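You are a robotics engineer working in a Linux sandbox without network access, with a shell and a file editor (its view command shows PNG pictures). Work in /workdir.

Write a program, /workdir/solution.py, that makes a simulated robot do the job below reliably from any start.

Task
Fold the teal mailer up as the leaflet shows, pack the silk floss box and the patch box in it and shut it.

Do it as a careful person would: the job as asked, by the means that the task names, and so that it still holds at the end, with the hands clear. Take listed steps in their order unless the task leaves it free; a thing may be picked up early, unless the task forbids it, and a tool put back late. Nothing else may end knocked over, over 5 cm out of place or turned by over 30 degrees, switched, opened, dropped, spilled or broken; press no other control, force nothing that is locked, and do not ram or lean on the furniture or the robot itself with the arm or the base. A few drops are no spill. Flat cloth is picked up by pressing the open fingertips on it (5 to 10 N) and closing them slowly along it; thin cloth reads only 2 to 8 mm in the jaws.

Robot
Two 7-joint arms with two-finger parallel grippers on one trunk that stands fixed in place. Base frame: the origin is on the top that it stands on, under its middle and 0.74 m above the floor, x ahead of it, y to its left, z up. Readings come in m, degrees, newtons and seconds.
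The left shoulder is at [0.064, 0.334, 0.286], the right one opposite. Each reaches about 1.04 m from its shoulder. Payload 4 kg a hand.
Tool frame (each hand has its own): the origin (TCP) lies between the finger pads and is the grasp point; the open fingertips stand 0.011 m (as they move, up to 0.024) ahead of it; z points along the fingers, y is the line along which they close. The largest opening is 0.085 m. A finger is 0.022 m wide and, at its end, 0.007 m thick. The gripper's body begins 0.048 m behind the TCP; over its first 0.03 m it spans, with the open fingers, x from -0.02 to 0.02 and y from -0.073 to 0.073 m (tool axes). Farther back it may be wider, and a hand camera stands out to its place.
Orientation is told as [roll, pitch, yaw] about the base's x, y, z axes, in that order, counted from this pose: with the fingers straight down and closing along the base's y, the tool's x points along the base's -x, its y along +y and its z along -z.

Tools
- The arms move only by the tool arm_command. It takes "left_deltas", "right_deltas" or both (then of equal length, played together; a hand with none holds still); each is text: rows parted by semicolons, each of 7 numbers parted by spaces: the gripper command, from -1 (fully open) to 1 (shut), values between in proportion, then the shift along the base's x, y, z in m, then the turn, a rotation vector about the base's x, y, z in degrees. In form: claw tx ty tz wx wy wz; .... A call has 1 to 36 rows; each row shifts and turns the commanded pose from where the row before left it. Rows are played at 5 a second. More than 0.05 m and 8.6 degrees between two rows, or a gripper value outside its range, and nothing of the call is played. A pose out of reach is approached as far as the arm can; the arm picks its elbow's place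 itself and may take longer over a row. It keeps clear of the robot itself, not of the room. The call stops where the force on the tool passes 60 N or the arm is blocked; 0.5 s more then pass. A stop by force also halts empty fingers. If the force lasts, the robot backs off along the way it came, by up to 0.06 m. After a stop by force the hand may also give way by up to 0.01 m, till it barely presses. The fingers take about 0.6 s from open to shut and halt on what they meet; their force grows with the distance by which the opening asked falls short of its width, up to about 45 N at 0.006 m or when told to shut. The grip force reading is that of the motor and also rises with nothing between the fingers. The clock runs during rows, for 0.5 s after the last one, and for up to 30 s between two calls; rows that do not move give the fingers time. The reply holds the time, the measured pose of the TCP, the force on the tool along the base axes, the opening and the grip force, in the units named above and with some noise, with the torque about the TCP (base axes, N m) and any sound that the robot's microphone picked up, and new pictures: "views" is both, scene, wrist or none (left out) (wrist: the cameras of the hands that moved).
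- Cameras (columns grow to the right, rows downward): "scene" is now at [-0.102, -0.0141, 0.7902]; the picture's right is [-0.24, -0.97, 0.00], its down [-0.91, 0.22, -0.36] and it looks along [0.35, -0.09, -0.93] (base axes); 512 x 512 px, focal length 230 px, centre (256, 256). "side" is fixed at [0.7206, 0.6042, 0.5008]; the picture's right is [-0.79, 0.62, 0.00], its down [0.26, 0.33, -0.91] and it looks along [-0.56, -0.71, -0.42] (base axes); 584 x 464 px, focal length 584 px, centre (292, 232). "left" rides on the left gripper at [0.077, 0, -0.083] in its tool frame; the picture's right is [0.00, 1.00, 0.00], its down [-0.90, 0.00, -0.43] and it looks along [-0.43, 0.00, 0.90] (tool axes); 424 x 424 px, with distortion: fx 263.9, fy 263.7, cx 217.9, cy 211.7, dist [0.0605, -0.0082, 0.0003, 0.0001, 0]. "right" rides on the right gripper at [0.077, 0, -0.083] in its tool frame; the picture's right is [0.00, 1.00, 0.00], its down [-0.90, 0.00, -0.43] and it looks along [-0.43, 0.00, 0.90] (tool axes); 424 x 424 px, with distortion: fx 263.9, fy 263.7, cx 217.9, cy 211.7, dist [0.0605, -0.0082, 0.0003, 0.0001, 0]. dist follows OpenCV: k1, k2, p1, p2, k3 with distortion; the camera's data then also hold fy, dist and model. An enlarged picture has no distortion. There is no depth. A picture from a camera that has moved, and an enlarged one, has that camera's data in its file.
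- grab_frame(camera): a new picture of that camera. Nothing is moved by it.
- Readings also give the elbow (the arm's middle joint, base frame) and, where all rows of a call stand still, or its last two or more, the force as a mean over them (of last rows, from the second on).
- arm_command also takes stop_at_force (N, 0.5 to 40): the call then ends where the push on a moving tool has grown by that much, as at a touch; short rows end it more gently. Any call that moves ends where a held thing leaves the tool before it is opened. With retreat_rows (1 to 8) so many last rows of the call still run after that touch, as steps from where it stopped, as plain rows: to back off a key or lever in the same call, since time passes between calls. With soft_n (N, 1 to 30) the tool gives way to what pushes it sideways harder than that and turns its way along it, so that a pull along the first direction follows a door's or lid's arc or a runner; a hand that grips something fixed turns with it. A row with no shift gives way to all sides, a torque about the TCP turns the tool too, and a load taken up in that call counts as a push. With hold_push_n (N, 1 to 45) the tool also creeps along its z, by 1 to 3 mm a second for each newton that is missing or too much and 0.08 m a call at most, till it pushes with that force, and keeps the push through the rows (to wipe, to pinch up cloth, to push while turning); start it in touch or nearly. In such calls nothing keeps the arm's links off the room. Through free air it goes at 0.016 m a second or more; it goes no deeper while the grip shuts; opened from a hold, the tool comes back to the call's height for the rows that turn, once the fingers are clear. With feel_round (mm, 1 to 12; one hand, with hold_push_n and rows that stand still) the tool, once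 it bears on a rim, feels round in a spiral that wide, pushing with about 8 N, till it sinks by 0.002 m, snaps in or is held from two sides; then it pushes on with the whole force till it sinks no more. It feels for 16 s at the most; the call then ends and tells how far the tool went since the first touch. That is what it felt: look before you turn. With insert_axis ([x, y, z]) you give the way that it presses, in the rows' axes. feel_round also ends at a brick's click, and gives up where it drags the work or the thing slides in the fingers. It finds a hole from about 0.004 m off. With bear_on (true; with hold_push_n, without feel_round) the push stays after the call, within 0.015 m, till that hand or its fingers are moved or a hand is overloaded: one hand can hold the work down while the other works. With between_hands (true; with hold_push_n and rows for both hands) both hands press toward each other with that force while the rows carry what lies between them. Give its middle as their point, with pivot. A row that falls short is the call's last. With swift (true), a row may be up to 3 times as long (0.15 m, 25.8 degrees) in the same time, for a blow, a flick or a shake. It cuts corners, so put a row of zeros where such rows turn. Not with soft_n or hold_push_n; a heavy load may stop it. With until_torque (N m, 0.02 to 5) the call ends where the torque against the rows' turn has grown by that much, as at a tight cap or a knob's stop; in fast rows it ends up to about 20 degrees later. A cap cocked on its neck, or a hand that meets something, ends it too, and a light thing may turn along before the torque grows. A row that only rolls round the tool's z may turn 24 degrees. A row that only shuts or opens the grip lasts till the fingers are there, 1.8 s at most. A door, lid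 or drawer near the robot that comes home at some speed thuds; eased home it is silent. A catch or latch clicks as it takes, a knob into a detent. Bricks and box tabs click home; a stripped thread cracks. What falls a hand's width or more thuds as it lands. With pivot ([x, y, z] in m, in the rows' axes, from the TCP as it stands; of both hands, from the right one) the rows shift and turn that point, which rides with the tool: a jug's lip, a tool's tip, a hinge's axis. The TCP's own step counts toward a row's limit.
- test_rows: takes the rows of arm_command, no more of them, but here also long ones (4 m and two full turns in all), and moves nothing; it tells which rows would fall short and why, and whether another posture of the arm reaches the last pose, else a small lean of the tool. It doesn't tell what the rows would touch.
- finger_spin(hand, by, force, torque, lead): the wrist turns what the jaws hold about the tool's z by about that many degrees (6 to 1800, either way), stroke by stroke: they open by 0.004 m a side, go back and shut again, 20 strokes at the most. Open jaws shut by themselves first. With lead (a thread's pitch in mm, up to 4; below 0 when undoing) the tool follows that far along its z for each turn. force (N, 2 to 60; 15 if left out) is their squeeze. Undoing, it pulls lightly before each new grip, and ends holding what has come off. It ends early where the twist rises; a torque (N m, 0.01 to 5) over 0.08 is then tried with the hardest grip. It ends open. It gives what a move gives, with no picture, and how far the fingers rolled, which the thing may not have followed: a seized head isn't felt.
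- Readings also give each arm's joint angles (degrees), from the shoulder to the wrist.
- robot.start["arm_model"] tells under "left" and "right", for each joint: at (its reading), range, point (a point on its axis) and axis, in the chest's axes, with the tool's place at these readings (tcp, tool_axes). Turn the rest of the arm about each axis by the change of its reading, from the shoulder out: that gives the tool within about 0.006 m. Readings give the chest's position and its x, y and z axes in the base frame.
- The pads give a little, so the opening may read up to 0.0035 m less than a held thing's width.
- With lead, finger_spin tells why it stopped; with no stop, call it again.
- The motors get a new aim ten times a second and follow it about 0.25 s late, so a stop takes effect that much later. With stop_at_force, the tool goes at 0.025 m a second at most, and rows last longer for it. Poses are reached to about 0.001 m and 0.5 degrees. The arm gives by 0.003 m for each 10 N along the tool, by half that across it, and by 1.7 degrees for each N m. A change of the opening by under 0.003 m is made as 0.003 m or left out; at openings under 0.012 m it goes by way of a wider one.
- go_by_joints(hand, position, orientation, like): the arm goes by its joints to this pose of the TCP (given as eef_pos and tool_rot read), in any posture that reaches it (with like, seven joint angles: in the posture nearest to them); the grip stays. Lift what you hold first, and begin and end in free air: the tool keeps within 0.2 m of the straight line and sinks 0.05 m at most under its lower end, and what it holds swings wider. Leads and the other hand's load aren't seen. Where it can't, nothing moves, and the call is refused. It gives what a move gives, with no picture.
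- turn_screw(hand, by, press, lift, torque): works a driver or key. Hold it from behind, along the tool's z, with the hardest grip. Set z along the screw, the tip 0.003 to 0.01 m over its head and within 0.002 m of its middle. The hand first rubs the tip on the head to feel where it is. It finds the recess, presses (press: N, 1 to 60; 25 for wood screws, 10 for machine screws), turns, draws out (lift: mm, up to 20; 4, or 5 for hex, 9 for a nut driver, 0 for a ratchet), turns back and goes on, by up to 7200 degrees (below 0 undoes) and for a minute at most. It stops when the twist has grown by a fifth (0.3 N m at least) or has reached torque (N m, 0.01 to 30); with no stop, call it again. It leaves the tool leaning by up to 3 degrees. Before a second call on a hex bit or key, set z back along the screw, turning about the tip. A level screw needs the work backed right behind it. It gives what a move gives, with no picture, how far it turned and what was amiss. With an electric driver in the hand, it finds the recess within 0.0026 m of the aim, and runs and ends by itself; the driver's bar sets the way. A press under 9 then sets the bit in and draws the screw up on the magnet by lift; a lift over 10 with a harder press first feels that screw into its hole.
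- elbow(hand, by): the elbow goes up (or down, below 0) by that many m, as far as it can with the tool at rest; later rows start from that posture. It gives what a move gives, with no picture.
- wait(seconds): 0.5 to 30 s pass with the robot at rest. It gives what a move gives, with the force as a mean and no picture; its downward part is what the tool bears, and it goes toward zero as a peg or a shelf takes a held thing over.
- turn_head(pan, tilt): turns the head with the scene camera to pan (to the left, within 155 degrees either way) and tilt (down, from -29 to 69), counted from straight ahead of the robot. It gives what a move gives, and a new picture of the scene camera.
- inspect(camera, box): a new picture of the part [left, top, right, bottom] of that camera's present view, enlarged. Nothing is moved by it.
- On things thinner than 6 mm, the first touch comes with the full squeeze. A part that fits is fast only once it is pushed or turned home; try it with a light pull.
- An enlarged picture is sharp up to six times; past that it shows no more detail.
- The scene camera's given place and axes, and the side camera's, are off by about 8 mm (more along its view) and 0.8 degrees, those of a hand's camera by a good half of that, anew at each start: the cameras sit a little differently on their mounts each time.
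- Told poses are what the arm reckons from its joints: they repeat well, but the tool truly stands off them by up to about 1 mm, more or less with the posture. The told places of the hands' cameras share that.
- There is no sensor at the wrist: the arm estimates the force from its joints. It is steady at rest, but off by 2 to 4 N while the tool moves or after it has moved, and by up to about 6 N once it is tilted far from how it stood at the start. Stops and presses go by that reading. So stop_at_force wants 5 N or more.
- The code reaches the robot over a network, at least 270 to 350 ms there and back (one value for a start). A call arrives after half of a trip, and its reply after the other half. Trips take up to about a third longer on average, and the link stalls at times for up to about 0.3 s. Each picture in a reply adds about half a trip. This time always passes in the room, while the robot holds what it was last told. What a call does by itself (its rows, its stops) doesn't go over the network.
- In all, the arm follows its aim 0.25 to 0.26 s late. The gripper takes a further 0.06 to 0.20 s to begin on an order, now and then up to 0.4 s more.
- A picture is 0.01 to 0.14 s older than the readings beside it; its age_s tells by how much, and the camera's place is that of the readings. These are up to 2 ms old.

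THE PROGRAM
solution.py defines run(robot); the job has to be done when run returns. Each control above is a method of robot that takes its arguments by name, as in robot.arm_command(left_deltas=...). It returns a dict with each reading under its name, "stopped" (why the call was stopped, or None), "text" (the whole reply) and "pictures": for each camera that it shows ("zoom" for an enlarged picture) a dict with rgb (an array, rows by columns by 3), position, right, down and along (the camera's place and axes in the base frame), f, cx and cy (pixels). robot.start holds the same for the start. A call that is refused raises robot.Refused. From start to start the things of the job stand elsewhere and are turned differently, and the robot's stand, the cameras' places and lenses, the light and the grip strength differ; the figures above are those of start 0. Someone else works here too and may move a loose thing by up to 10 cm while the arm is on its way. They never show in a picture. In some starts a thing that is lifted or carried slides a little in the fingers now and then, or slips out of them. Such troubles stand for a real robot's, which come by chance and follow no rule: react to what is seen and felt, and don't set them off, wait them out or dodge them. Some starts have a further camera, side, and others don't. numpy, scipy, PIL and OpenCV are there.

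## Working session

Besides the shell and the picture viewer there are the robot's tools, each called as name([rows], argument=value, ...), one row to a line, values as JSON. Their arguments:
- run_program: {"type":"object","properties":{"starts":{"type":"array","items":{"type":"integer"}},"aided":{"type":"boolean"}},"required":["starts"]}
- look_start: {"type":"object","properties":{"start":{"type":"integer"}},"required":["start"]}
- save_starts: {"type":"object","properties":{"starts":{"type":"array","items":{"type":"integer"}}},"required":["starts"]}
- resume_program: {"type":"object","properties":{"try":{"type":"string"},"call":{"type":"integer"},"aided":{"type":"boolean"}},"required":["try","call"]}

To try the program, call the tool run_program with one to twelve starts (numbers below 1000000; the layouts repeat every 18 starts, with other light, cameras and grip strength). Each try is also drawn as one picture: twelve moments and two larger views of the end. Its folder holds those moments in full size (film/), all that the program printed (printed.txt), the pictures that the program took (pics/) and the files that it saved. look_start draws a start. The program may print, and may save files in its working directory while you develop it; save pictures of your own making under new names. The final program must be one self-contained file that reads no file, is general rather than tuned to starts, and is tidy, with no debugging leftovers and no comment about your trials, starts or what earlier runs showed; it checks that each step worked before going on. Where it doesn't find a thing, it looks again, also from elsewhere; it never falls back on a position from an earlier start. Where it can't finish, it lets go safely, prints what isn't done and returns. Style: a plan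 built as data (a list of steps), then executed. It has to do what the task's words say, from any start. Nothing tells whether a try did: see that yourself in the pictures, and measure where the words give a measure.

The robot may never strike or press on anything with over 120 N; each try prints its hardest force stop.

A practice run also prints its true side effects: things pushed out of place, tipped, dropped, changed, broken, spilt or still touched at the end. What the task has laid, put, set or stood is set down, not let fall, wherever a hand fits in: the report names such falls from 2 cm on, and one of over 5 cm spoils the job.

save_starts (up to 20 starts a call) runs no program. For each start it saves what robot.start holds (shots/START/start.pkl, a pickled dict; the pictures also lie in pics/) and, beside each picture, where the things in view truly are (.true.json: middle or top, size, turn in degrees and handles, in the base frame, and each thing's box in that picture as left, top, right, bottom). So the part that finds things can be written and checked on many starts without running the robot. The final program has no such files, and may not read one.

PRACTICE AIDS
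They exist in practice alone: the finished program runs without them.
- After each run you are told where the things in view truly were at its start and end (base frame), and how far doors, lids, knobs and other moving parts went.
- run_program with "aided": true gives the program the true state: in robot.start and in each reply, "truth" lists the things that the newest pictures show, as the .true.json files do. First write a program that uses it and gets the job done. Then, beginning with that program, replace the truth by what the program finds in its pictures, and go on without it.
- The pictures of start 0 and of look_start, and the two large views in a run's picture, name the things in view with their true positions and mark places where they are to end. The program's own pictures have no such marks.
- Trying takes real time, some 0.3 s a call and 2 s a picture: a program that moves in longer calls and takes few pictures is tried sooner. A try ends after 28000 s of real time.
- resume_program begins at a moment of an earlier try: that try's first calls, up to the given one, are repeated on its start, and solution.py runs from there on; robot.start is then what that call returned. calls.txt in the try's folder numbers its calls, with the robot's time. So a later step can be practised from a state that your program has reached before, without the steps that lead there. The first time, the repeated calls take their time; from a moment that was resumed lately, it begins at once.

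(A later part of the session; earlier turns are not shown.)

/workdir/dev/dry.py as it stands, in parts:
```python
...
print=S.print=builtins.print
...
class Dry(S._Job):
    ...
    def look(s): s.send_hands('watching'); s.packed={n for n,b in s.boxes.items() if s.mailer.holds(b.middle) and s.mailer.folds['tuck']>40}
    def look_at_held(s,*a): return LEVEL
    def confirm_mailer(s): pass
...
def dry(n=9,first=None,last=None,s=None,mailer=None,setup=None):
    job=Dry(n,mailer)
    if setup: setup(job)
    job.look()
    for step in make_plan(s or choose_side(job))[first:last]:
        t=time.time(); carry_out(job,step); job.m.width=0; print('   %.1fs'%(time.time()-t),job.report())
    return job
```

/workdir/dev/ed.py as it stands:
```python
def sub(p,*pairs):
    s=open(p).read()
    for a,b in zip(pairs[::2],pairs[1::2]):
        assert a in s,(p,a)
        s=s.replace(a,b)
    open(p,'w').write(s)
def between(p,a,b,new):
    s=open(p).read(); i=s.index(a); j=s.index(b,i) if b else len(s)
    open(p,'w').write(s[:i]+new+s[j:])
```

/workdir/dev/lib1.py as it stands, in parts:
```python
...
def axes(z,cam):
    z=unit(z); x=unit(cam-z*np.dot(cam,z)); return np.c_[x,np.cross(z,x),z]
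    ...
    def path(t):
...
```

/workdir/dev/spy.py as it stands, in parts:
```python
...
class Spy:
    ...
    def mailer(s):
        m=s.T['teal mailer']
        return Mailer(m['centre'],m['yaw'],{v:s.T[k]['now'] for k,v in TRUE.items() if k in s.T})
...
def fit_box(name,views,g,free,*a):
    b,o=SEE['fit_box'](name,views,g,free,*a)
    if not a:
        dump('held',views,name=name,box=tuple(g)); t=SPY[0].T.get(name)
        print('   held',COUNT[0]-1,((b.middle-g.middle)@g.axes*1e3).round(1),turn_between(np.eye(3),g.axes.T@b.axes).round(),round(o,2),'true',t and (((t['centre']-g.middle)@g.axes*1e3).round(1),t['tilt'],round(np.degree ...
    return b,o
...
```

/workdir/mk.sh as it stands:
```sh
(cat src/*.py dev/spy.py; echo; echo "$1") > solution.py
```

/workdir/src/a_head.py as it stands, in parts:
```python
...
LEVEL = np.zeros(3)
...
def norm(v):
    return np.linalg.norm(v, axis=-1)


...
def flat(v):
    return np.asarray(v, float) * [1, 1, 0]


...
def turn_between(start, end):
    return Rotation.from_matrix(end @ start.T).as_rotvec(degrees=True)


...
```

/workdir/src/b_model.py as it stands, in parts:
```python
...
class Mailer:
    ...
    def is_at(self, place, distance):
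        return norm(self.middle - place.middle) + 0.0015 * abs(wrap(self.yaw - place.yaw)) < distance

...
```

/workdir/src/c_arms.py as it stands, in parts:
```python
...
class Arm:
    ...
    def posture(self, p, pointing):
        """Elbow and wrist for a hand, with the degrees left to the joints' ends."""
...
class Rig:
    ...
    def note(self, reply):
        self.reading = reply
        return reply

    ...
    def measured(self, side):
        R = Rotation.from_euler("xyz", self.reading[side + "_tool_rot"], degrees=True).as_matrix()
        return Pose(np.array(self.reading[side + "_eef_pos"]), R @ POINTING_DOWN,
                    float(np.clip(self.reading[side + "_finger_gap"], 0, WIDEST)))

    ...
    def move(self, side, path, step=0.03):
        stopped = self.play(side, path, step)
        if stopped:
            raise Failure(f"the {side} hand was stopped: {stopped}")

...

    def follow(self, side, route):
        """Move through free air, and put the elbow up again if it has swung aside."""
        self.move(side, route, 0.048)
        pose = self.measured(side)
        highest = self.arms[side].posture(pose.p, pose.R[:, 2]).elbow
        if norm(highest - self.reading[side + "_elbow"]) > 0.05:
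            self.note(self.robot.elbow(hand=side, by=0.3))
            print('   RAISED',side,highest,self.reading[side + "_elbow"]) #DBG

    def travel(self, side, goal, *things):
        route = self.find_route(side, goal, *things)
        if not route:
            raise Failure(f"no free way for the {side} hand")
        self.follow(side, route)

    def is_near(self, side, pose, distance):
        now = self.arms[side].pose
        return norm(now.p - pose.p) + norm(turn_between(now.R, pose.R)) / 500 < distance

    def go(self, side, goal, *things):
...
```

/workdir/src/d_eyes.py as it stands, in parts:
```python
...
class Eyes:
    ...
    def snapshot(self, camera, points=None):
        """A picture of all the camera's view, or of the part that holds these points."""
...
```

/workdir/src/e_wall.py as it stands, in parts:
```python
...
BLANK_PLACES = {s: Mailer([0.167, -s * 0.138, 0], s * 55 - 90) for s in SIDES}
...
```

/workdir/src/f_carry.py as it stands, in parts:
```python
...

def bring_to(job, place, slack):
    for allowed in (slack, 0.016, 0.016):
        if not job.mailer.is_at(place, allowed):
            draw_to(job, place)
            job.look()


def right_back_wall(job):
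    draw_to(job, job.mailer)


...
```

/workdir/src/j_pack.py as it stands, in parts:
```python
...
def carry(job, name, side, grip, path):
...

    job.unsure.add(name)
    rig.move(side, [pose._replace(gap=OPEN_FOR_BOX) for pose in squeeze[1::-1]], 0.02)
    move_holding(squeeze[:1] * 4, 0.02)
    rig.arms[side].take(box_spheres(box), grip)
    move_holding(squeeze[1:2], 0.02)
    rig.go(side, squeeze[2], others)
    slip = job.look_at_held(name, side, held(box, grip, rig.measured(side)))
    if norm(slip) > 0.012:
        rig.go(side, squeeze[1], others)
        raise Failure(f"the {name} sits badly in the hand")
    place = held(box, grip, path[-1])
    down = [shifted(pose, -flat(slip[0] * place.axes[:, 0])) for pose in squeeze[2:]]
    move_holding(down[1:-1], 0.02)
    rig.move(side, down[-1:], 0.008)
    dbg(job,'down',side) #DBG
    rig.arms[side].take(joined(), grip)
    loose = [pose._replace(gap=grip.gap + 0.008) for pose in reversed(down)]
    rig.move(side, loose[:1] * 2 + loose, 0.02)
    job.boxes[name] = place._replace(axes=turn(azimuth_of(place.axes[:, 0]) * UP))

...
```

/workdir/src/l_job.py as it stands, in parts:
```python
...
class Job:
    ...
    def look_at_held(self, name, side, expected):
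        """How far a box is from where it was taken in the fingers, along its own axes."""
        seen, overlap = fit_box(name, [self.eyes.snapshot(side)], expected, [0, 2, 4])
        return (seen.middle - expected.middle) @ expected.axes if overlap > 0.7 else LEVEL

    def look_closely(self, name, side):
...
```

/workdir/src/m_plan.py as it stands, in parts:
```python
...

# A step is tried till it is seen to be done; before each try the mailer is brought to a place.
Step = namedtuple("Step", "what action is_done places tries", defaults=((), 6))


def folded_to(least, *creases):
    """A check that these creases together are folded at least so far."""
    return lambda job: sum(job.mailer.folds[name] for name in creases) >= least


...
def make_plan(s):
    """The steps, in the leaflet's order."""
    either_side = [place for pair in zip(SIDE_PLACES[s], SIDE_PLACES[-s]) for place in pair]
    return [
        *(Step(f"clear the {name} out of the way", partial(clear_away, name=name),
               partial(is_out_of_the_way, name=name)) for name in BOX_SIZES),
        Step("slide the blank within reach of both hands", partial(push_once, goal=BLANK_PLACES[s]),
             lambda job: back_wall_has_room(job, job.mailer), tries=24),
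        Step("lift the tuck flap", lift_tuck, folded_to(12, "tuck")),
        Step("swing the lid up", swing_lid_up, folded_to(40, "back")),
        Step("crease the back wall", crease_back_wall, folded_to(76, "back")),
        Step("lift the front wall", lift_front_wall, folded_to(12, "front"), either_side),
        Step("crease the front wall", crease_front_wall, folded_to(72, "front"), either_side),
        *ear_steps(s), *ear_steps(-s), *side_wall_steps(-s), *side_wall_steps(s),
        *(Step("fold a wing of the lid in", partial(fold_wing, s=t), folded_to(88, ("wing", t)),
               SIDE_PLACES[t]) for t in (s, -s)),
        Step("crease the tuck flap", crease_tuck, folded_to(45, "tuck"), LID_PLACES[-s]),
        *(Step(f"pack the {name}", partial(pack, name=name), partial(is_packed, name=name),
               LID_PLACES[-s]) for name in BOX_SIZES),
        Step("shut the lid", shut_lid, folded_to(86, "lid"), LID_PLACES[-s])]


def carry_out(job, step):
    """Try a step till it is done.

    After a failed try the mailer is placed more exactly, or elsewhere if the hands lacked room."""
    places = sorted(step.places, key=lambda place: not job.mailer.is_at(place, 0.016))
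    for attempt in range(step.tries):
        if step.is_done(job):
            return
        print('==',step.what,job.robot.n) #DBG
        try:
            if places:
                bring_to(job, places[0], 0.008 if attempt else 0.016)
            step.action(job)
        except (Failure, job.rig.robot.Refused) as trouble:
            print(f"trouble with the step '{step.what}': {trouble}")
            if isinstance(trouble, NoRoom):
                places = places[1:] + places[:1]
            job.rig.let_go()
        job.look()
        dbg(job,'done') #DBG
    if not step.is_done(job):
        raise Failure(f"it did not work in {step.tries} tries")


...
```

```bash
cd /workdir && python3 - <<'E'
import sys; sys.path.insert(0,'dev')
from ed import *
between('src/c_arms.py','    def follow(self','    def travel(','''    def follow(self, side, route):
        """Move through free air, and put the elbow up again if it has swung aside.

        Where the upper arm stands upright, it can be untwisted with the hand nearly at rest."""
        self.move(side, route, 0.048)
        arm, pose = self.arms[side], self.measured(side)
        joints, twist = arm.joints(pose), self.reading[side + "_joint angles"][2]
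        if abs(joints[1]) < 15 and abs(twist) > 25 and pose.p[2] > 0.25 and not len(arm.cargo):
            before=self.reading[side + "_joint angles"] #DBG
            self.note(self.robot.go_by_joints(
                hand=side, position=self.reading[side + "_eef_pos"],
                orientation=self.reading[side + "_tool_rot"], like=[float(v) for v in joints]))
            print('   UNTWIST',side,np.round(before),np.round(joints),np.round(self.reading[side + "_joint angles"]),(self.measured(side).p-arm.pose.p).round(4),turn_between(arm.pose.R,self.measured(side).R).round(1)) #DBG
            arm.pose = self.measured(side)._replace(gap=arm.pose.gap)
        elif norm(arm.posture(pose.p, pose.R[:, 2]).elbow - self.reading[side + "_elbow"]) > 0.07:
            self.note(self.robot.elbow(hand=side, by=0.3))
            print('   RAISED',side,arm.posture(pose.p, pose.R[:, 2]).elbow,self.reading[side + "_elbow"]) #DBG

''')
sub('src/l_job.py','''        """How far a box is from where it was taken in the fingers, along its own axes."""
        seen, overlap = fit_box(name, [self.eyes.snapshot(side)], expected, [0, 2, 4])
        return (seen.middle - expected.middle) @ expected.axes if overlap > 0.7 else LEVEL
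''','''        """How far a box has slid along itself in the fingers; None if it sits badly there."""
        seen, overlap = fit_box(name, [self.eyes.snapshot(side)], expected, [0])
        slip = (seen.middle - expected.middle) @ expected.axes[:, 0]
        return slip if overlap > 0.6 and abs(slip) < 0.012 else None
''')
sub('src/j_pack.py','if norm(slip) > 0.012:','if slip is None:','-flat(slip[0] * place.axes[:, 0])','-flat(slip * place.axes[:, 0])')
sub('dev/dry.py','def look_at_held(s,*a): return LEVEL','def look_at_held(s,*a): return 0.0')
E
sh mk.sh "
def run(robot):
    job=Job(robot); r=job.rig
    for side in ('right','left'):
        print(r.reading[side+'_joint angles'])
        r.follow(side,[r.arms[side].pose])
    job.send_hands('watching'); job.send_hands('parked'); job.send_hands('watching')
    for side in HANDS: print(r.reading[side+'_joint angles'],r.arms[side].joints(r.arms[side].watching))
"; grep -n "trouble" runs/085_start21/log.txt | head; grep -n '^==\|done:\|surveyed\|PUSH\|hold' runs/085_start21/log.txt | cut -c1-200 | head -40
```

```text
48:trouble with the step 'crease the back wall': the hands cannot both reach the mailer
51:trouble with the step 'crease the back wall': the hands cannot both reach the mailer
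54:trouble with the step 'crease the back wall': the hands cannot both reach the mailer
57:trouble with the step 'crease the back wall': the hands cannot both reach the mailer
60:trouble with the step 'crease the back wall': the hands cannot both reach the mailer
63:trouble with the step 'crease the back wall': the hands cannot both reach the mailer
8:[25 56s] surveyed:  | [ 0.116 -0.15 ] 155 err [-1.2 -0.6] -0.5  
9:== clear the silk floss box out of the way 25
17:[40 102s] done:  | [ 0.116 -0.149] 155 err [-1.1  0.1] -0.4  
18:== slide the blank within reach of both hands 40
19:PUSH left True 0.0 0.055 -0.0 -1.0 0.136 0.0 0.0 0.11589011762511373 -0.14891199009735753 154.56700136623743 0.148 -0.081 155
20:[49 121s] done:  | [ 0.148 -0.089] 155 err [-1.  -0.8] -0.4  
21:== slide the blank within reach of both hands 49
22:PUSH left False -0.1 0.178 -0.42 -0.907 0.17 18.0 0.0 0.14800491822086664 -0.08877799065542882 154.61941443469266 0.128 0.009 -171
24:[65 157s] done:  | [ 0.14  -0.035] 168 err [-0.8 -1.2] -0.4  
25:== slide the blank within reach of both hands 65
26:PUSH right True 0.0 0.055 -0.0 -1.0 0.136 18.0 0.0 0.14018741535176818 -0.03517865234464897 167.6345650020736 0.156 0.038 168
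27:[74 186s] done:  | [0.151 0.045] 176 err [-1.4 -1.3] -0.5  
28:== slide the blank within reach of both hands 74
33:PUSH left False -0.03 0.2455 -0.776 -0.631 0.17 18.0 0.0 0.15064900458929903 0.04473937688045227 175.5346853788858 0.134 0.133 -154
34:[86 217s] done:  | [0.143 0.095] -173 err [-1.  -2.2] 0.0  
35:== slide the blank within reach of both hands 86
36:PUSH left False 0.067 0.215 -0.994 0.11 0.12 0.0 0.0 0.14304409861712297 0.09479187043280969 -172.96461815195224 0.161 0.118 -148
37:[95 240s] done: tuck=4 | [0.166 0.11 ] -148 err [-1.3 -2. ] -0.0  
38:== lift the tuck flap 95
39:hold left [0.0037 0.1295 0.0057] [-0.18 -0.25 -0.95] [-0.5  0.8 -0.1] work [0.     0.2685 0.03  ] [ 0.  0. -1.]
41:[109 271s] done: tuck=27 | [0.164 0.111] -148 err [-1.3 -2.8] 0.4  
42:== swing the lid up 109
43:hold left [-0.111  -0.0282  0.0097] [-0.42 -0.39 -0.82] [ 0.7  0.4 -0.6] work [0.     0.2659 0.0467] [-0.23  0.36 -0.91]
46:[125 304s] done: back=60 tuck=26 | [0.164 0.112] -148 err [-1.2 -2.1] 0.1  
47:== crease the back wall 125
49:[128 304s] done: back=60 tuck=26 | [0.164 0.112] -148 err [-1.2 -2. ] 0.1  
50:== crease the back wall 128
52:[131 304s] done: back=60 tuck=24 t+=-4 t-=-4 | [0.164 0.112] -148 err [-1.1 -2.2] 0.1  
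53:== crease the back wall 131
55:[134 304s] done: back=60 tuck=24 t+=-4 t-=-4 | [0.164 0.112] -148 err [-1.1 -2.2] 0.1  
56:== crease the back wall 134
58:[137 304s] done: back=60 tuck=24 t+=-5 t-=-6 | [0.164 0.112] -148 err [-1.1 -2.3] 0.1 t--6 
59:== crease the back wall 137
61:[140 304s] done: back=60 tuck=25 t+=-6 t-=-6 | [0.164 0.112] -148 err [-1.  -2.2] 0.1 t--7 
62:== crease the back wall 140
64:[143 304s] done: back=60 tuck=25 t+=-7 fe-=-4 t-=-10 i-=5 | [0.164 0.111] -148 err [-1.1 -2.6] 0.1 t--11 
65:stopped: it did not work in 6 tries; not done: crease the back wall, lift the front wall, crease the front wall, fold a back ear in, fold a front ear in, fold a back ear in, fold a front ear in, fo
```

resume_program(try="runs/085_start2", call=76)

```text
start 2: the program ran to its end; ended at 242 s after 16 calls; force stops 0; side effects: none; picture: runs/086_start2/film.png
truly, at the start (base frame, m): teal mailer middle [0.136, -0.022, 0.002], turned 114.0 degrees; silk floss box middle [0.161, -0.281, 0.008], turned 93.0 degrees; teal mailer inside top [0.132, -0.024, 0.003], turned 114.0 degrees; patch box middle [0.183, 0.352, 0.008], turned 81.0 degrees; teal mailer right front ear middle [0.163, 0.1, 0.002], turned to -0.0 degrees (shut 90.0, open 0.0); teal mailer front wall middle [0.205, 0.009, 0.002], turned to 0.0 degrees (shut 90.0, open 0.0); teal mailer left front ear middle [0.245, -0.083, 0.002], turned to -0.0 degrees (shut 90.0, open 0.0); teal mailer left inner wall middle [0.208, -0.181, 0.002], turned to -0.0 degrees (shut 90.0, open 0.0); teal mailer left wall top middle [0.195, -0.153, 0.002], turned to -0.0 degrees (shut 90.0, open 0.0)
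truly, at the end (base frame, m): teal mailer middle [0.122, 0.149, 0.002], turned -157.0 degrees; silk floss box middle [0.182, -0.557, 0.008], turned 47.0 degrees; teal mailer inside top [0.123, 0.146, 0.003], turned -157.0 degrees; patch box middle [0.183, 0.352, 0.008], turned 81.0 degrees; teal mailer left wall top middle [0.254, 0.205, 0.002], turned to 0.0 degrees (shut 90.0, open 0.0); teal mailer left inner wall middle [0.283, 0.217, 0.002], turned to -0.1 degrees (shut 90.0, open 0.0); teal mailer left outer wall middle [0.225, 0.193, 0.002], turned to 0.0 degrees (shut 90.0, open 0.0); teal mailer left back ear middle [0.243, 0.12, 0.002], turned to 0.1 degrees (shut 90.0, open 0.0); teal mailer left front ear middle [0.185, 0.257, 0.002], turned to 0.0 degrees (shut 90.0, open 0.0); teal mailer left lid wing middle [0.265, 0.047, 0.002], turned to 0.0 degrees (shut 90.0, open 0.0); teal mailer tuck flap middle [0.207, -0.054, 0.002], turned to -0.0 degrees (shut 90.0, open 0.0); teal mailer back wall middle [0.151, 0.079, 0.002], turned to 0.0 degrees (shut 90.0, open 0.0); teal mailer front wall middle [0.092, 0.219, 0.002], turned to 0.1 degrees (shut 90.0, open 0.0); teal mailer lid middle [0.18, 0.011, 0.002], turned to 0.0 degrees (shut 90.0, open 0.0); teal mailer right lid wing middle [0.095, -0.025, 0.002], turned to 0.0 degrees (shut 90.0, open 0.0); teal mailer right back ear middle [0.058, 0.042, 0.002], turned to 0.0 degrees (shut 90.0, open 0.0)
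truly, parts that move: teal mailer right front ear turns from 90 (shut) to 0 (open) degrees: -0 at the start, -0 to -0 on the way, 0 at the end; teal mailer front wall turns from 90 (shut) to 0 (open) degrees: 0 at the start, 0 to 0.1 on the way, 0.1 at the end; teal mailer left front ear turns from 90 (shut) to 0 (open) degrees: -0 at the start, -0 to -0 on the way, 0 at the end; teal mailer left inner wall turns from 90 (shut) to 0 (open) degrees: -0 at the start, -0.1 to -0 on the way, -0.1 at the end; teal mailer left wall top turns from 90 (shut) to 0 (open) degrees: -0 at the start, -0 to 0.4 on the way, 0 at the end; teal mailer right outer wall turns from 90 (shut) to 0 (open) degrees: -0 at the start, -0 to -0 on the way, 0 at the end; teal mailer right wall top turns from 90 (shut) to 0 (open) degrees: -0 at the start, -0 to -0 on the way, 0 at the end; teal mailer right inner wall turns from 90 (shut) to 0 (open) degrees: -0 at the start, -0 to -0 on the way, -0 at the end
```

```bash
cd /workdir && cat runs/086_start2/log.txt | cut -c1-250; cat runs/086_start2/calls.txt | tail -18
```

```text
[-122.6, 15.3, -92.5, 105.2, 15.7, 76.1, 26.1]
   ELBOW 4 right 0.107 [ 0.06 -0.33  0.71] [-0.01 -0.41  0.69] [-123.   15.  -92.  105.   16.   76.   26.] [ 0.27 -0.54  0.31] [-0. -0. -1.] roll -45 slack 38
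   UNTWIST right [-123.   15.  -92.  105.   16.   76.   26.] [-45.  -1.   0. 107.   0.  74.  45.] [-62.  -0. -16. 106.  -0.  74.  45.] [0.0005 0.0006 0.0006] [ 0.1 -0.1 -0. ]
[-3.9, -1.9, 40.6, 107.5, 1.3, 74.3, 43.9]
   UNTWIST left [ -4.  -2.  41. 108.   1.  74.  44.] [-45.  -0.   0. 107.   0.  74.  45.] [-17.  -1.  28. 107.   1.  74.  44.] [ 0.      0.0002 -0.0002] [0. 0. 0.]
   UNTWIST right [-39.   1. -35. 114. -30.  86. -30.] [ -4.   0.   0. 115. -30.  86. -29.] [-39.   1. -35. 114. -30.  86. -29.] [-0.0002 -0.0002  0.0001] [ 0.   0.3 -0.1]
   UNTWIST left [-18.  -2.  27. 108.   1.  74.  45.] [-45.  -1.   0. 107.   0.  74.  45.] [-39.  -1.   6. 107.   0.  74.  45.] [ 0.     -0.0004 -0.0011] [ 0.1 -0.  -0.1]
   UNTWIST right [-32.   1. -28. 114. -30.  86. -29.] [ -4.   0.   0. 115. -30.  86. -29.] [-32.   1. -28. 114. -30.  86. -29.] [-0.0005  0.0001 -0.0002] [0.1 0.1 0.1]
[-18.9, 0.2, -15.0, 114.2, -30.0, 85.6, -29.2] [np.float64(-4.0191821994316586), np.float64(-0.021958743756854325), 0, np.float64(114.68669525242744), np.float64(-30.403547976027735), np.float64(85.55067218529591), np.float64(-29.065261552674727)]
[-32.2, 0.9, -28.0, 114.0, -30.0, 85.6, -28.9] [np.float64(-3.979136700874485), np.float64(-0.023858290998116163), 0, np.float64(114.68859368073565), np.float64(-30.417812020728793), np.float64(85.53225174128349), np.float64(-29.09674251050486)]
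75 198.9 s arm_command
76 204.8 s arm_command
77 205.2 s grab_frame
78 205.7 s grab_frame
79 207.2 s turn_head
80 208.6 s arm_command
81 213.9 s go_by_joints
82 215.0 s arm_command
83 218.0 s go_by_joints
84 220.8 s arm_command
85 223.6 s go_by_joints
86 226.4 s arm_command
87 229.1 s arm_command
88 231.9 s arm_command
89 234.2 s go_by_joints
90 237.0 s arm_command
91 239.3 s go_by_joints
92 242.0 s arm_command
```

```bash
cd /workdir && python3 - <<'E'
import sys; sys.path.insert(0,'dev')
from ed import *
sub('src/c_arms.py','abs(twist) > 25','abs(twist) > 40')
between('src/f_carry.py','def bring_to(','def right_back_wall','''def bring_to(job, place, slack):
    """Draw the mailer to a place by its lid, or push it toward there while the lid lies flat."""
    for allowed in (slack, 0.016, 0.016):
        if not job.mailer.is_at(place, allowed):
            (draw_to if job.mailer.folds["back"] > 40 else push_once)(job, place)
            job.look()


''')
sub('src/m_plan.py','''# A step is tried till it is seen to be done; before each try the mailer is brought to a place.
Step = namedtuple("Step", "what action is_done places tries", defaults=((), 6))
''','''# A step is tried till it is seen to be done; before each try the mailer is brought to a place.
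WHERE_IT_IS = None
Step = namedtuple("Step", "what action is_done places tries", defaults=([WHERE_IT_IS], 6))
''','''    either_side = [''','''    blank_places = [WHERE_IT_IS, BLANK_PLACES[s]]
    either_side = [''',
'folded_to(12, "tuck")),','folded_to(12, "tuck"), blank_places),',
'folded_to(40, "back")),','folded_to(40, "back"), blank_places),',
'folded_to(76, "back")),','folded_to(76, "back"), blank_places),',
'key=lambda place: not job.mailer.is_at(place, 0.016))','key=lambda place: not job.mailer.is_at(place or job.mailer, 0.016))',
'''            if places:
                bring_to(job, places[0], 0.008 if attempt else 0.016)
''','''            bring_to(job, places[0] or job.mailer, 0.008 if attempt else 0.016)
''')
E
sed -i 's/ELBOW\\|RAISED\\|held\\|/UNTWIST\\|/' sm.sh; cat sm.sh; sh mk.sh ""
```

```text
# summary of logs: sh sm.sh RUNPREFIX
for d in $(ls -d runs/$1*); do echo "--- $d: $(grep -c '^==' $d/log.txt) tries; repeats: $(grep '^==' $d/log.txt | sed 's/ [0-9]*$//;s/== //' | uniq -c | awk '$1>1' | tr -s ' ' | tr '\n' ';')"; grep -n 'trouble\|stopped\|TIGHT\|LOST\|PLACE\|MOVED\|UNTWIST\|borne\|fits\|   !' $d/log.txt | cut -c1-${2:-170} | head -${3:-14}; done
```

run_program(starts=[21,2,8,15], aided=true)

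```text
start 21: the program ran to its end; ended at 1530 s after 628 calls; force stops 0; side effects: none; picture: runs/087_start21/film.png
truly, at the start (base frame, m): teal mailer middle [0.117, -0.149, 0.002], turned 155.0 degrees; silk floss box middle [0.142, 0.108, 0.008], turned 77.0 degrees; teal mailer inside top [0.115, -0.153, 0.003], turned 155.0 degrees; patch box middle [0.143, -0.681, 0.008], turned -105.0 degrees; ribbon reel middle [0.59, -0.471, 0.531], turned -96.0 degrees; ribbon reel middle [0.59, -0.102, 0.531], turned -85.0 degrees; ribbon reel middle [0.59, -0.279, 0.531], turned -90.0 degrees; mailer leaflet middle [0.485, -0.28, 0.133], turned -90.0 degrees; teal mailer left front ear middle [0.24, -0.125, 0.002], turned to -0.0 degrees (shut 90.0, open 0.0); teal mailer left inner wall middle [0.275, -0.224, 0.002], turned to -0.0 degrees (shut 90.0, open 0.0); teal mailer left wall top middle [0.247, -0.211, 0.002], turned to -0.0 degrees (shut 90.0, open 0.0); teal mailer left outer wall middle [0.218, -0.197, 0.002], turned to -0.0 degrees (shut 90.0, open 0.0); bead pot middle [0.573, 0.09, 0.031], turned -83.0 degrees; teal mailer front wall middle [0.15, -0.081, 0.002], turned to 0.0 degrees (shut 90.0, open 0.0); teal mailer left back ear middle [0.176, -0.259, 0.002], turned to 0.0 degrees (shut 90.0, open 0.0)
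truly, at the end (base frame, m): teal mailer middle [0.191, 0.063, 0.002], turned 64.0 degrees; silk floss box middle [0.19, 0.062, 0.011], turned 61.0 degrees; teal mailer inside top [0.187, 0.064, 0.003], turned 64.0 degrees; patch box middle [0.188, 0.062, 0.027], turned 63.0 degrees; teal mailer right wall top middle [0.226, 0.135, 0.058], turned to 94.8 degrees (shut 90.0, open 0.0); teal mailer right lid wing middle [0.219, 0.125, 0.036], turned to 101.0 degrees (shut 90.0, open 0.0); teal mailer right outer wall middle [0.227, 0.138, 0.03], turned to 89.5 degrees (shut 90.0, open 0.0); teal mailer right inner wall middle [0.224, 0.131, 0.03], turned to 84.5 degrees (shut 90.0, open 0.0); teal mailer lid middle [0.19, 0.063, 0.056], turned to 91.5 degrees (shut 90.0, open 0.0); teal mailer right back ear middle [0.202, 0.146, 0.028], turned to 89.4 degrees (shut 90.0, open 0.0); teal mailer front wall middle [0.234, 0.042, 0.03], turned to 89.2 degrees (shut 90.0, open 0.0); teal mailer tuck flap middle [0.231, 0.043, 0.029], turned to 88.0 degrees (shut 90.0, open 0.0); teal mailer back wall middle [0.149, 0.083, 0.03], turned to 91.2 degrees (shut 90.0, open 0.0); mailer leaflet middle [0.485, -0.28, 0.133], turned -90.0 degrees; teal mailer left wall top middle [0.156, -0.009, 0.058], turned to 94.4 degrees (shut 90.0, open 0.0); teal mailer left front ear middle [0.18, -0.021, 0.029], turned to 89.4 degrees (shut 90.0, open 0.0)
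truly, parts that move: teal mailer left front ear turns from 90 (shut) to 0 (open) degrees: -0 at the start, -44.9 to 162 on the way, 89.4 at the end; teal mailer left inner wall turns from 90 (shut) to 0 (open) degrees: -0 at the start, -0 to 108.6 on the way, 84.8 at the end; teal mailer left wall top turns from 90 (shut) to 0 (open) degrees: -0 at the start, -0 to 94.8 on the way, 94.4 at the end; teal mailer left outer wall turns from 90 (shut) to 0 (open) degrees: -0 at the start, -5.7 to 90.5 on the way, 89.5 at the end; teal mailer front wall turns from 90 (shut) to 0 (open) degrees: 0 at the start, 0 to 150.8 on the way, 89.2 at the end; teal mailer left back ear turns from 90 (shut) to 0 (open) degrees: 0 at the start, -24.8 to 162.4 on the way, 89.4 at the end; teal mailer right front ear turns from 90 (shut) to 0 (open) degrees: -0 at the start, -44.9 to 172 on the way, 89.4 at the end; teal mailer left lid wing turns from 90 (shut) to 0 (open) degrees: 0 at the start, 0 to 172 on the way, 101 at the end

start 2: the program ran to its end; ended at 1394 s after 563 calls; force stops 0; side effects: none; picture: runs/087_start2/film.png
truly, at the start (base frame, m): teal mailer middle [0.136, -0.022, 0.002], turned 114.0 degrees; silk floss box middle [0.161, -0.281, 0.008], turned 93.0 degrees; teal mailer inside top [0.132, -0.024, 0.003], turned 114.0 degrees; patch box middle [0.183, 0.352, 0.008], turned 81.0 degrees; teal mailer right front ear middle [0.163, 0.1, 0.002], turned to -0.0 degrees (shut 90.0, open 0.0); teal mailer front wall middle [0.205, 0.009, 0.002], turned to 0.0 degrees (shut 90.0, open 0.0); teal mailer left front ear middle [0.245, -0.083, 0.002], turned to -0.0 degrees (shut 90.0, open 0.0); teal mailer left inner wall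 middle [0.208, -0.181, 0.002], turned to -0.0 degrees (shut 90.0, open 0.0); teal mailer left wall top middle [0.195, -0.153, 0.002], turned to -0.0 degrees (shut 90.0, open 0.0)
truly, at the end (base frame, m): teal mailer middle [0.193, 0.06, 0.002], turned 64.0 degrees; silk floss box middle [0.193, 0.057, 0.011], turned -118.0 degrees; teal mailer inside top [0.19, 0.062, 0.003], turned 64.0 degrees; patch box middle [0.192, 0.059, 0.027], turned 63.0 degrees; teal mailer right wall top middle [0.228, 0.132, 0.058], turned to 94.2 degrees (shut 90.0, open 0.0); teal mailer right lid wing middle [0.222, 0.122, 0.036], turned to 101.0 degrees (shut 90.0, open 0.0); teal mailer right outer wall middle [0.23, 0.135, 0.03], turned to 89.5 degrees (shut 90.0, open 0.0); teal mailer right inner wall middle [0.227, 0.129, 0.03], turned to 85.0 degrees (shut 90.0, open 0.0); teal mailer right front ear middle [0.253, 0.12, 0.029], turned to 89.4 degrees (shut 90.0, open 0.0); teal mailer right back ear middle [0.205, 0.144, 0.028], turned to 89.4 degrees (shut 90.0, open 0.0); teal mailer lid middle [0.193, 0.06, 0.056], turned to 91.5 degrees (shut 90.0, open 0.0); teal mailer front wall middle [0.236, 0.039, 0.03], turned to 89.1 degrees (shut 90.0, open 0.0); teal mailer tuck flap middle [0.234, 0.04, 0.029], turned to 88.0 degrees (shut 90.0, open 0.0); teal mailer back wall middle [0.151, 0.081, 0.03], turned to 91.3 degrees (shut 90.0, open 0.0); teal mailer left wall top middle [0.158, -0.012, 0.058], turned to 94.3 degrees (shut 90.0, open 0.0); teal mailer left front ear middle [0.183, -0.024, 0.029], turned to 89.4 degrees (shut 90.0, open 0.0)
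truly, parts that move: teal mailer right front ear turns from 90 (shut) to 0 (open) degrees: -0 at the start, -42.8 to 169.3 on the way, 89.4 at the end; teal mailer front wall turns from 90 (shut) to 0 (open) degrees: 0 at the start, 0 to 150.3 on the way, 89.1 at the end; teal mailer left front ear turns from 90 (shut) to 0 (open) degrees: -0 at the start, -42.8 to 163.6 on the way, 89.4 at the end; teal mailer left inner wall turns from 90 (shut) to 0 (open) degrees: -0 at the start, -0.1 to 108.4 on the way, 85 at the end; teal mailer left wall top turns from 90 (shut) to 0 (open) degrees: -0 at the start, -0.9 to 94.9 on the way, 94.3 at the end; teal mailer right outer wall turns from 90 (shut) to 0 (open) degrees: -0 at the start, -0.1 to 90.5 on the way, 89.5 at the end; teal mailer right wall top turns from 90 (shut) to 0 (open) degrees: -0 at the start, -0 to 95.1 on the way, 94.2 at the end; teal mailer right inner wall turns from 90 (shut) to 0 (open) degrees: -0 at the start, -0 to 109.9 on the way, 85 at the end

start 8: the program ran to its end; ended at 1548 s after 623 calls; force stops 0; side effects: none; picture: runs/087_start8/film.png
truly, at the start (base frame, m): teal mailer middle [0.138, 0.092, 0.002], turned -77.0 degrees; silk floss box middle [0.177, 0.37, 0.008], turned -110.0 degrees; teal mailer inside top [0.142, 0.093, 0.003], turned -77.0 degrees; patch box middle [0.093, -0.195, 0.008], turned -135.0 degrees; mailer leaflet middle [0.47, 0.185, 0.133], turned -76.0 degrees; ribbon reel middle [0.59, 0.479, 0.531], turned -91.0 degrees; teal mailer right lid wing middle [0.305, 0.034, 0.002], turned to 0.0 degrees (shut 90.0, open 0.0); teal mailer tuck flap middle [0.354, 0.14, 0.002], turned to -0.0 degrees (shut 90.0, open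 0.0); teal mailer lid middle [0.285, 0.124, 0.002], turned to -0.0 degrees (shut 90.0, open 0.0); teal mailer right back ear middle [0.232, 0.01, 0.002], turned to 0.0 degrees (shut 90.0, open 0.0); teal mailer back wall middle [0.212, 0.108, 0.002], turned to -0.0 degrees (shut 90.0, open 0.0); bead pot middle [0.573, 0.49, 0.031], turned -83.0 degrees; teal mailer right outer wall middle [0.162, -0.018, 0.002], turned to -0.0 degrees (shut 90.0, open 0.0); teal mailer right wall top middle [0.169, -0.049, 0.002], turned to -0.0 degrees (shut 90.0, open 0.0); teal mailer left lid wing middle [0.265, 0.215, 0.002], turned to 0.0 degrees (shut 90.0, open 0.0); teal mailer right inner wall middle [0.176, -0.079, 0.002], turned to -0.0 degrees (shut 90.0, open 0.0)
truly, at the end (base frame, m): teal mailer middle [0.191, 0.062, 0.002], turned 63.0 degrees; silk floss box middle [0.193, 0.062, 0.011], turned -119.0 degrees; teal mailer inside top [0.188, 0.064, 0.003], turned 63.0 degrees; patch box middle [0.19, 0.061, 0.027], turned 63.0 degrees; teal mailer right wall top middle [0.228, 0.133, 0.058], turned to 94.7 degrees (shut 90.0, open 0.0); teal mailer right lid wing middle [0.221, 0.123, 0.036], turned to 101.1 degrees (shut 90.0, open 0.0); teal mailer right outer wall middle [0.23, 0.136, 0.03], turned to 89.5 degrees (shut 90.0, open 0.0); teal mailer right inner wall middle [0.226, 0.13, 0.03], turned to 84.5 degrees (shut 90.0, open 0.0); teal mailer right front ear middle [0.252, 0.121, 0.029], turned to 89.4 degrees (shut 90.0, open 0.0); teal mailer lid middle [0.191, 0.062, 0.056], turned to 91.5 degrees (shut 90.0, open 0.0); teal mailer right back ear middle [0.205, 0.145, 0.028], turned to 89.4 degrees (shut 90.0, open 0.0); mailer leaflet middle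 [0.47, 0.185, 0.133], turned -76.0 degrees; teal mailer front wall middle [0.234, 0.04, 0.03], turned to 89.2 degrees (shut 90.0, open 0.0); teal mailer tuck flap middle [0.231, 0.042, 0.029], turned to 88.0 degrees (shut 90.0, open 0.0); teal mailer back wall middle [0.15, 0.084, 0.03], turned to 91.2 degrees (shut 90.0, open 0.0); teal mailer left wall top middle [0.155, -0.009, 0.058], turned to 94.5 degrees (shut 90.0, open 0.0)
truly, parts that move: teal mailer right lid wing turns from 90 (shut) to 0 (open) degrees: 0 at the start, 0 to 172 on the way, 101.1 at the end; teal mailer tuck flap turns from 90 (shut) to 0 (open) degrees: -0 at the start, -0 to 113.7 on the way, 88 at the end; teal mailer lid turns from 90 (shut) to 0 (open) degrees: -0 at the start, -72.3 to 91.5 on the way, 91.5 at the end; teal mailer right back ear turns from 90 (shut) to 0 (open) degrees: 0 at the start, -23.5 to 162.3 on the way, 89.4 at the end; teal mailer back wall turns from 90 (shut) to 0 (open) degrees: -0 at the start, -0.1 to 146.2 on the way, 91.2 at the end; teal mailer right outer wall turns from 90 (shut) to 0 (open) degrees: -0 at the start, -0.1 to 90.6 on the way, 89.5 at the end; teal mailer right wall top turns from 90 (shut) to 0 (open) degrees: -0 at the start, -0 to 95 on the way, 94.7 at the end; teal mailer left lid wing turns from 90 (shut) to 0 (open) degrees: 0 at the start, 0 to 172 on the way, 101 at the end

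start 15: the program ran to its end; ended at 1613 s after 636 calls; force stops 0; side effects: none; picture: runs/087_start15/film.png
truly, at the start (base frame, m): teal mailer middle [0.146, -0.089, 0.002], turned 171.0 degrees; silk floss box middle [0.091, 0.117, 0.008], turned -119.0 degrees; teal mailer inside top [0.146, -0.093, 0.003], turned 171.0 degrees; patch box middle [0.07, -0.55, 0.008], turned 1.0 degrees; teal mailer left inner wall middle [0.319, -0.115, 0.002], turned to -0.0 degrees (shut 90.0, open 0.0); teal mailer left front ear middle [0.257, -0.03, 0.002], turned to -0.0 degrees (shut 90.0, open 0.0); teal mailer left wall top middle [0.289, -0.11, 0.002], turned to -0.0 degrees (shut 90.0, open 0.0); teal mailer left outer wall middle [0.257, -0.105, 0.002], turned to -0.0 degrees (shut 90.0, open 0.0); mailer leaflet middle [0.453, -0.246, 0.133], turned -109.0 degrees; bead pot middle [0.573, 0.09, 0.031], turned -83.0 degrees; teal mailer left back ear middle [0.235, -0.177, 0.002], turned to 0.0 degrees (shut 90.0, open 0.0); teal mailer front wall middle [0.158, -0.014, 0.002], turned to 0.0 degrees (shut 90.0, open 0.0); ribbon reel middle [0.59, -0.102, 0.531], turned -85.0 degrees; sequin pot middle [0.568, 0.21, 0.031], turned -104.0 degrees; ribbon reel middle [0.59, 0.079, 0.531], turned -91.0 degrees; teal mailer back wall middle [0.135, -0.164, 0.002], turned to -0.0 degrees (shut 90.0, open 0.0)
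truly, at the end (base frame, m): teal mailer middle [0.191, 0.061, 0.002], turned 62.0 degrees; silk floss box middle [0.192, 0.062, 0.011], turned -120.0 degrees; teal mailer inside top [0.188, 0.063, 0.003], turned 62.0 degrees; patch box middle [0.188, 0.059, 0.027], turned 61.0 degrees; teal mailer right wall top middle [0.229, 0.132, 0.058], turned to 94.6 degrees (shut 90.0, open 0.0); teal mailer right lid wing middle [0.222, 0.122, 0.036], turned to 101.1 degrees (shut 90.0, open 0.0); teal mailer right outer wall middle [0.231, 0.135, 0.03], turned to 89.5 degrees (shut 90.0, open 0.0); teal mailer right inner wall middle [0.227, 0.129, 0.03], turned to 84.6 degrees (shut 90.0, open 0.0); teal mailer right front ear middle [0.253, 0.119, 0.029], turned to 89.4 degrees (shut 90.0, open 0.0); teal mailer right back ear middle [0.206, 0.144, 0.028], turned to 89.4 degrees (shut 90.0, open 0.0); teal mailer lid middle [0.191, 0.061, 0.056], turned to 91.5 degrees (shut 90.0, open 0.0); mailer leaflet middle [0.453, -0.246, 0.133], turned -109.0 degrees; teal mailer front wall middle [0.234, 0.039, 0.03], turned to 89.1 degrees (shut 90.0, open 0.0); teal mailer tuck flap middle [0.231, 0.04, 0.029], turned to 88.0 degrees (shut 90.0, open 0.0); teal mailer back wall middle [0.15, 0.083, 0.03], turned to 91.3 degrees (shut 90.0, open 0.0); teal mailer left wall top middle [0.153, -0.009, 0.058], turned to 94.4 degrees (shut 90.0, open 0.0)
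truly, parts that move: teal mailer left inner wall turns from 90 (shut) to 0 (open) degrees: -0 at the start, -0 to 108.8 on the way, 84.9 at the end; teal mailer left front ear turns from 90 (shut) to 0 (open) degrees: -0 at the start, -44.5 to 161.7 on the way, 89.4 at the end; teal mailer left wall top turns from 90 (shut) to 0 (open) degrees: -0 at the start, -0 to 94.9 on the way, 94.4 at the end; teal mailer left outer wall turns from 90 (shut) to 0 (open) degrees: -0 at the start, -5.4 to 90.5 on the way, 89.5 at the end; teal mailer left back ear turns from 90 (shut) to 0 (open) degrees: 0 at the start, -26 to 163.7 on the way, 89.4 at the end; teal mailer front wall turns from 90 (shut) to 0 (open) degrees: 0 at the start, 0 to 150.7 on the way, 89.1 at the end; teal mailer back wall turns from 90 (shut) to 0 (open) degrees: -0 at the start, -0.1 to 147.1 on the way, 91.3 at the end; teal mailer left lid wing turns from 90 (shut) to 0 (open) degrees: 0 at the start, 0 to 172 on the way, 101.1 at the end
```

```bash
cd /workdir; sh sm.sh 087 200 30
```

```text
--- runs/087_start15: 35 tries; repeats:  7 slide the blank within reach of both hands; 3 fold a front ear in; 2 lift an inner wall; 2 fold a wing of the lid in; 2 pack the patch box;
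1:   UNTWIST left [  2.  -3.  46. 108.   2.  74.  44.] [-45.  -1.   0. 107.  -0.  74.  45.] [-19.  -2.  26. 108.   1.  74.  45.] [-0.0003  0.0002  0.    ] [ 0.   0.  -0.1]
2:PLACE 0 [ 0.1451 -0.0741] 170 (array([ 0.1447, -0.0719]), 172, 'err [-1.3 17.1] 0.7 ')
9:   fits patch box [(array([ 0.075, -0.547]), np.float64(0.92)), (array([ 0.088, -0.535]), np.float64(0.08))]
27:   UNTWIST right [  8.  -3.  52. 108.   2.  74.  43.] [-45.  -0.   0. 107.  -0.  74.  45.] [-22.  -1.  24. 107.   0.  74.  45.] [-0.0004 -0.001  -0.0004] [ 0.4  0.2 -0.1]
29:   UNTWIST left [ 11.  -3.  54. 108.   3.  74.  43.] [-45.  -1.   0. 107.  -0.  74.  45.] [-32.  -1.  13. 107.   0.  74.  45.] [ 0.0009 -0.0008 -0.0003] [-0.2  0.  -0.1]
92:   UNTWIST right [ 41.  -2.  45. 116. -29.  85. -30.] [ -4.  -0.   0. 115. -31.  86. -29.] [ 28.  -1.  32. 116. -30.  85. -29.] [-0.0004  0.0003  0.0002] [ 0.1 -0.  -0.1]
119:   ! 407 ['heard: click']
124:trouble with the step 'lift an inner wall': the hands cannot both reach the mailer
134:   borne 0.942
139:   ! 484 ['heard: click']
141:   UNTWIST right [ 38.  -2.  42. 116. -30.  85. -30.] [ -4.  -0.   0. 115. -31.  86. -29.] [ 20.  -1.  24. 116. -30.  85. -29.] [-0.0004  0.      0.0001] [ 0.1 -0.2  0. ]
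142:   borne 0.95
151:   UNTWIST right [-52.   2. -48. 114. -29.  85. -30.] [ -4.  -0.   0. 115. -30.  86. -29.] [-30.   1. -26. 114. -30.  86. -29.] [-0.0006 -0.0007  0.    ] [-0.1  0.  -0.2]
152:   borne 0.945
156:   borne 0.952
165:   borne 0.955
175:   borne 0.949
208:   UNTWIST left [ 38.  -2.  42. 116. -29.  85. -30.] [ -4.  -0.   0. 115. -30.  85. -29.] [ 20.  -1.  24. 116. -30.  85. -29.] [ 0.0004 -0.0005 -0.0003] [ 0.1 -0.2  0.1]
--- runs/087_start2: 30 tries; repeats:  4 slide the blank within reach of both hands; 2 fold a front ear in; 2 fold a wing of the lid in; 2 pack the patch box;
1:   UNTWIST right [-105.    2.  -60.  105.    1.   74.   45.] [-45.  -1.   0. 107.  -0.  74.  45.] [-90.   1. -45. 106.   0.  74.  46.] [-0.0001 -0.0002 -0.0002] [0.1 0.  0.1]
2:PLACE 0 [ 0.1401 -0.0197] 110 (array([ 0.1372, -0.0181]), 114, 'err [1.2 3.9] 0.3 ')
9:   UNTWIST right [-140.   -1. -130.  114.  -30.   88.  -24.] [ -4.  -0.   0. 115. -30.  85. -29.] [-25.   0. -21. 114. -30.  86. -29.] [ 0.0005 -0.0003  0.0005] [-0.1 -0.1 -0. ]
22:   fits silk floss box []
114:   ! 350 ['heard: click']
129:   ! 412 ['heard: click']
148:   UNTWIST left [-61.   3. -58. 114. -29.  85. -30.] [ -5.   0.   0. 115. -31.  86. -29.] [-42.   2. -38. 114. -30.  86. -29.] [ 0.0005 -0.0003  0.0007] [-0.6  0.1  0.1]
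206:   borne 0.948
--- runs/087_start21: 34 tries; repeats:  7 slide the blank within reach of both hands; 3 fold a front ear in; 2 raise a side wall; 2 fold a wing of the lid in;
1:   UNTWIST left [  5.  -3.  49. 108.   2.  74.  43.] [-45.  -1.   0. 107.  -0.  74.  45.] [-42.  -1.   3. 107.   0.  74.  45.] [-0.0009  0.0002  0.0003] [0.1 0.  0.2]
2:   UNTWIST right [ 28.  -6.  68. 108.   6.  74.  39.] [-45.  -1.   0. 107.   0.  74.  45.] [-27.  -1.  17. 107.   1.  74.  45.] [-0.0001 -0.0002 -0.0006] [-0.1  0.3  0. ]
3:PLACE 0 [ 0.1154 -0.1531] 150 (array([ 0.1114, -0.1544]), 154, 'err [-5.6 -5.4] -1.3 ')
8:   fits patch box [(array([ 0.146, -0.679]), np.float64(0.74))]
10:   fits patch box [(array([ 0.145, -0.677]), np.float64(0.94)), (array([ 0.145, -0.677]), np.float64(0.94))]
24:   UNTWIST right [  6.  -3.  50. 108.   2.  74.  44.] [-45.  -1.   0. 107.  -0.  74.  46.] [-31.  -1.  14. 107.   0.  74.  45.] [ 0.0004 -0.0008  0.0005] [-0.1  0.1  0.2]
29:   UNTWIST left [ 44. -14.  76. 108.  14.  76.  28.] [-45.  -1.   0. 107.  -0.  74.  45.] [-30.  -1.  15. 107.   0.  74.  45.] [-0.0002  0.0006 -0.0006] [-0.  -0.   0.4]
48:   UNTWIST right [  7.  -3.  51. 108.   2.  74.  43.] [-46.  -1.   0. 107.  -0.  74.  45.] [-31.  -1.  14. 108.   0.  74.  46.] [-0.0014 -0.0008 -0.0005] [-0.  -0.3 -0. ]
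101:   UNTWIST right [ 38.  -2.  41. 116. -30.  85. -30.] [ -4.  -0.   0. 115. -30.  85. -29.] [ 21.  -1.  25. 116. -30.  85. -29.] [ 0.0001 -0.0004 -0.0011] [-0.  -0.1 -0.3]
128:   ! 415 ['heard: click']
137:trouble with the step 'raise a side wall': the hands cannot both reach the mailer
147:   ! 491 ['heard: click']
168:   UNTWIST left [-52.   1. -48. 114. -30.  85. -29.] [ -4.  -0.   0. 115. -30.  85. -29.] [-29.   0. -25. 114. -30.  85. -29.] [-0.0011  0.     -0.0002] [ 0.1 -0.5 -0.1]
210:   borne 0.955
--- runs/087_start8: 34 tries; repeats:  5 slide the blank within reach of both hands; 2 crease the front wall; 2 fold a front ear in; 2 raise a side wall; 2 fold a wing of the lid in; 2 pack the silk floss box; 2 pack the patch box;
1:   UNTWIST left [  2.  -3.  46. 108.   2.  74.  43.] [-45.  -1.   0. 107.   0.  74.  45.] [-22.  -2.  22. 107.   1.  74.  45.] [-0.0003  0.0002  0.0008] [-0.  -0.1  0. ]
2:   UNTWIST right [ -1.  -2.  44. 108.   1.  74.  44.] [-45.  -1.   0. 107.  -0.  74.  45.] [-40.  -1.   6. 107.  -0.  74.  46.] [-0.0004 -0.0006 -0.0004] [ 0.2 -0.2  0. ]
3:PLACE 0 [0.1302 0.0938] -80 (array([0.1324, 0.0901]), -78, 'err [-5.6 -1.9] -1.1 ')
4:   UNTWIST left [  1.  -3.  45. 108.   2.  74.  43.] [-45.  -1.   0. 107.  -0.  74.  45.] [-23.  -1.  22. 107.   0.  74.  44.] [ 0.0014 -0.001   0.0003] [ 0.  -0.1  0.2]
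18:TIGHT left -0.0039 [ 0.0857 -0.2033  0.1076] [0.1807 0.5498 0.1076]
62:trouble with the step 'crease the front wall': the hands cannot both reach the mailer
117:trouble with the step 'raise a side wall': the hands cannot both reach the mailer
127:   ! 397 ['heard: click']
132:   UNTWIST left [ 17.  -4.  59. 108.   4.  74.  42.] [-45.  -1.   0. 107.  -0.  74.  45.] [-27.  -1.  18. 107.   0.  74.  45.] [-0.0002  0.0018 -0.0002] [ 0.1 -0.1 -0.1]
148:   ! 462 ['heard: click']
166:   UNTWIST left [-46.   1. -42. 114. -30.  85. -29.] [ -4.  -0.   0. 115. -31.  85. -29.] [-46.   1. -42. 114. -30.  85. -29.] [-0.0004  0.0005 -0.0005] [-0.2 -0.2 -0. ]
174:   UNTWIST left [ -72.   36. -104.  113.   -1.   71.  -74.] [ -4.   0.   0. 115. -31.  86. -29.] [-16.   0. -12. 114. -30.  86. -29.] [ 0.0008 -0.0004  0.0005] [-0.1 -0.   0.3]
206:   ! 583 ['heard: thud', 'stopped in row 29 (left hand): the held thing left the tool; the commanded pose is now the measured one']
207:trouble with the step 'pack the patch box': the left hand was stopped: stopped in row 29 (left hand): the held thing left the tool; the commanded pose is now the measured one
222:   borne 0.954
```

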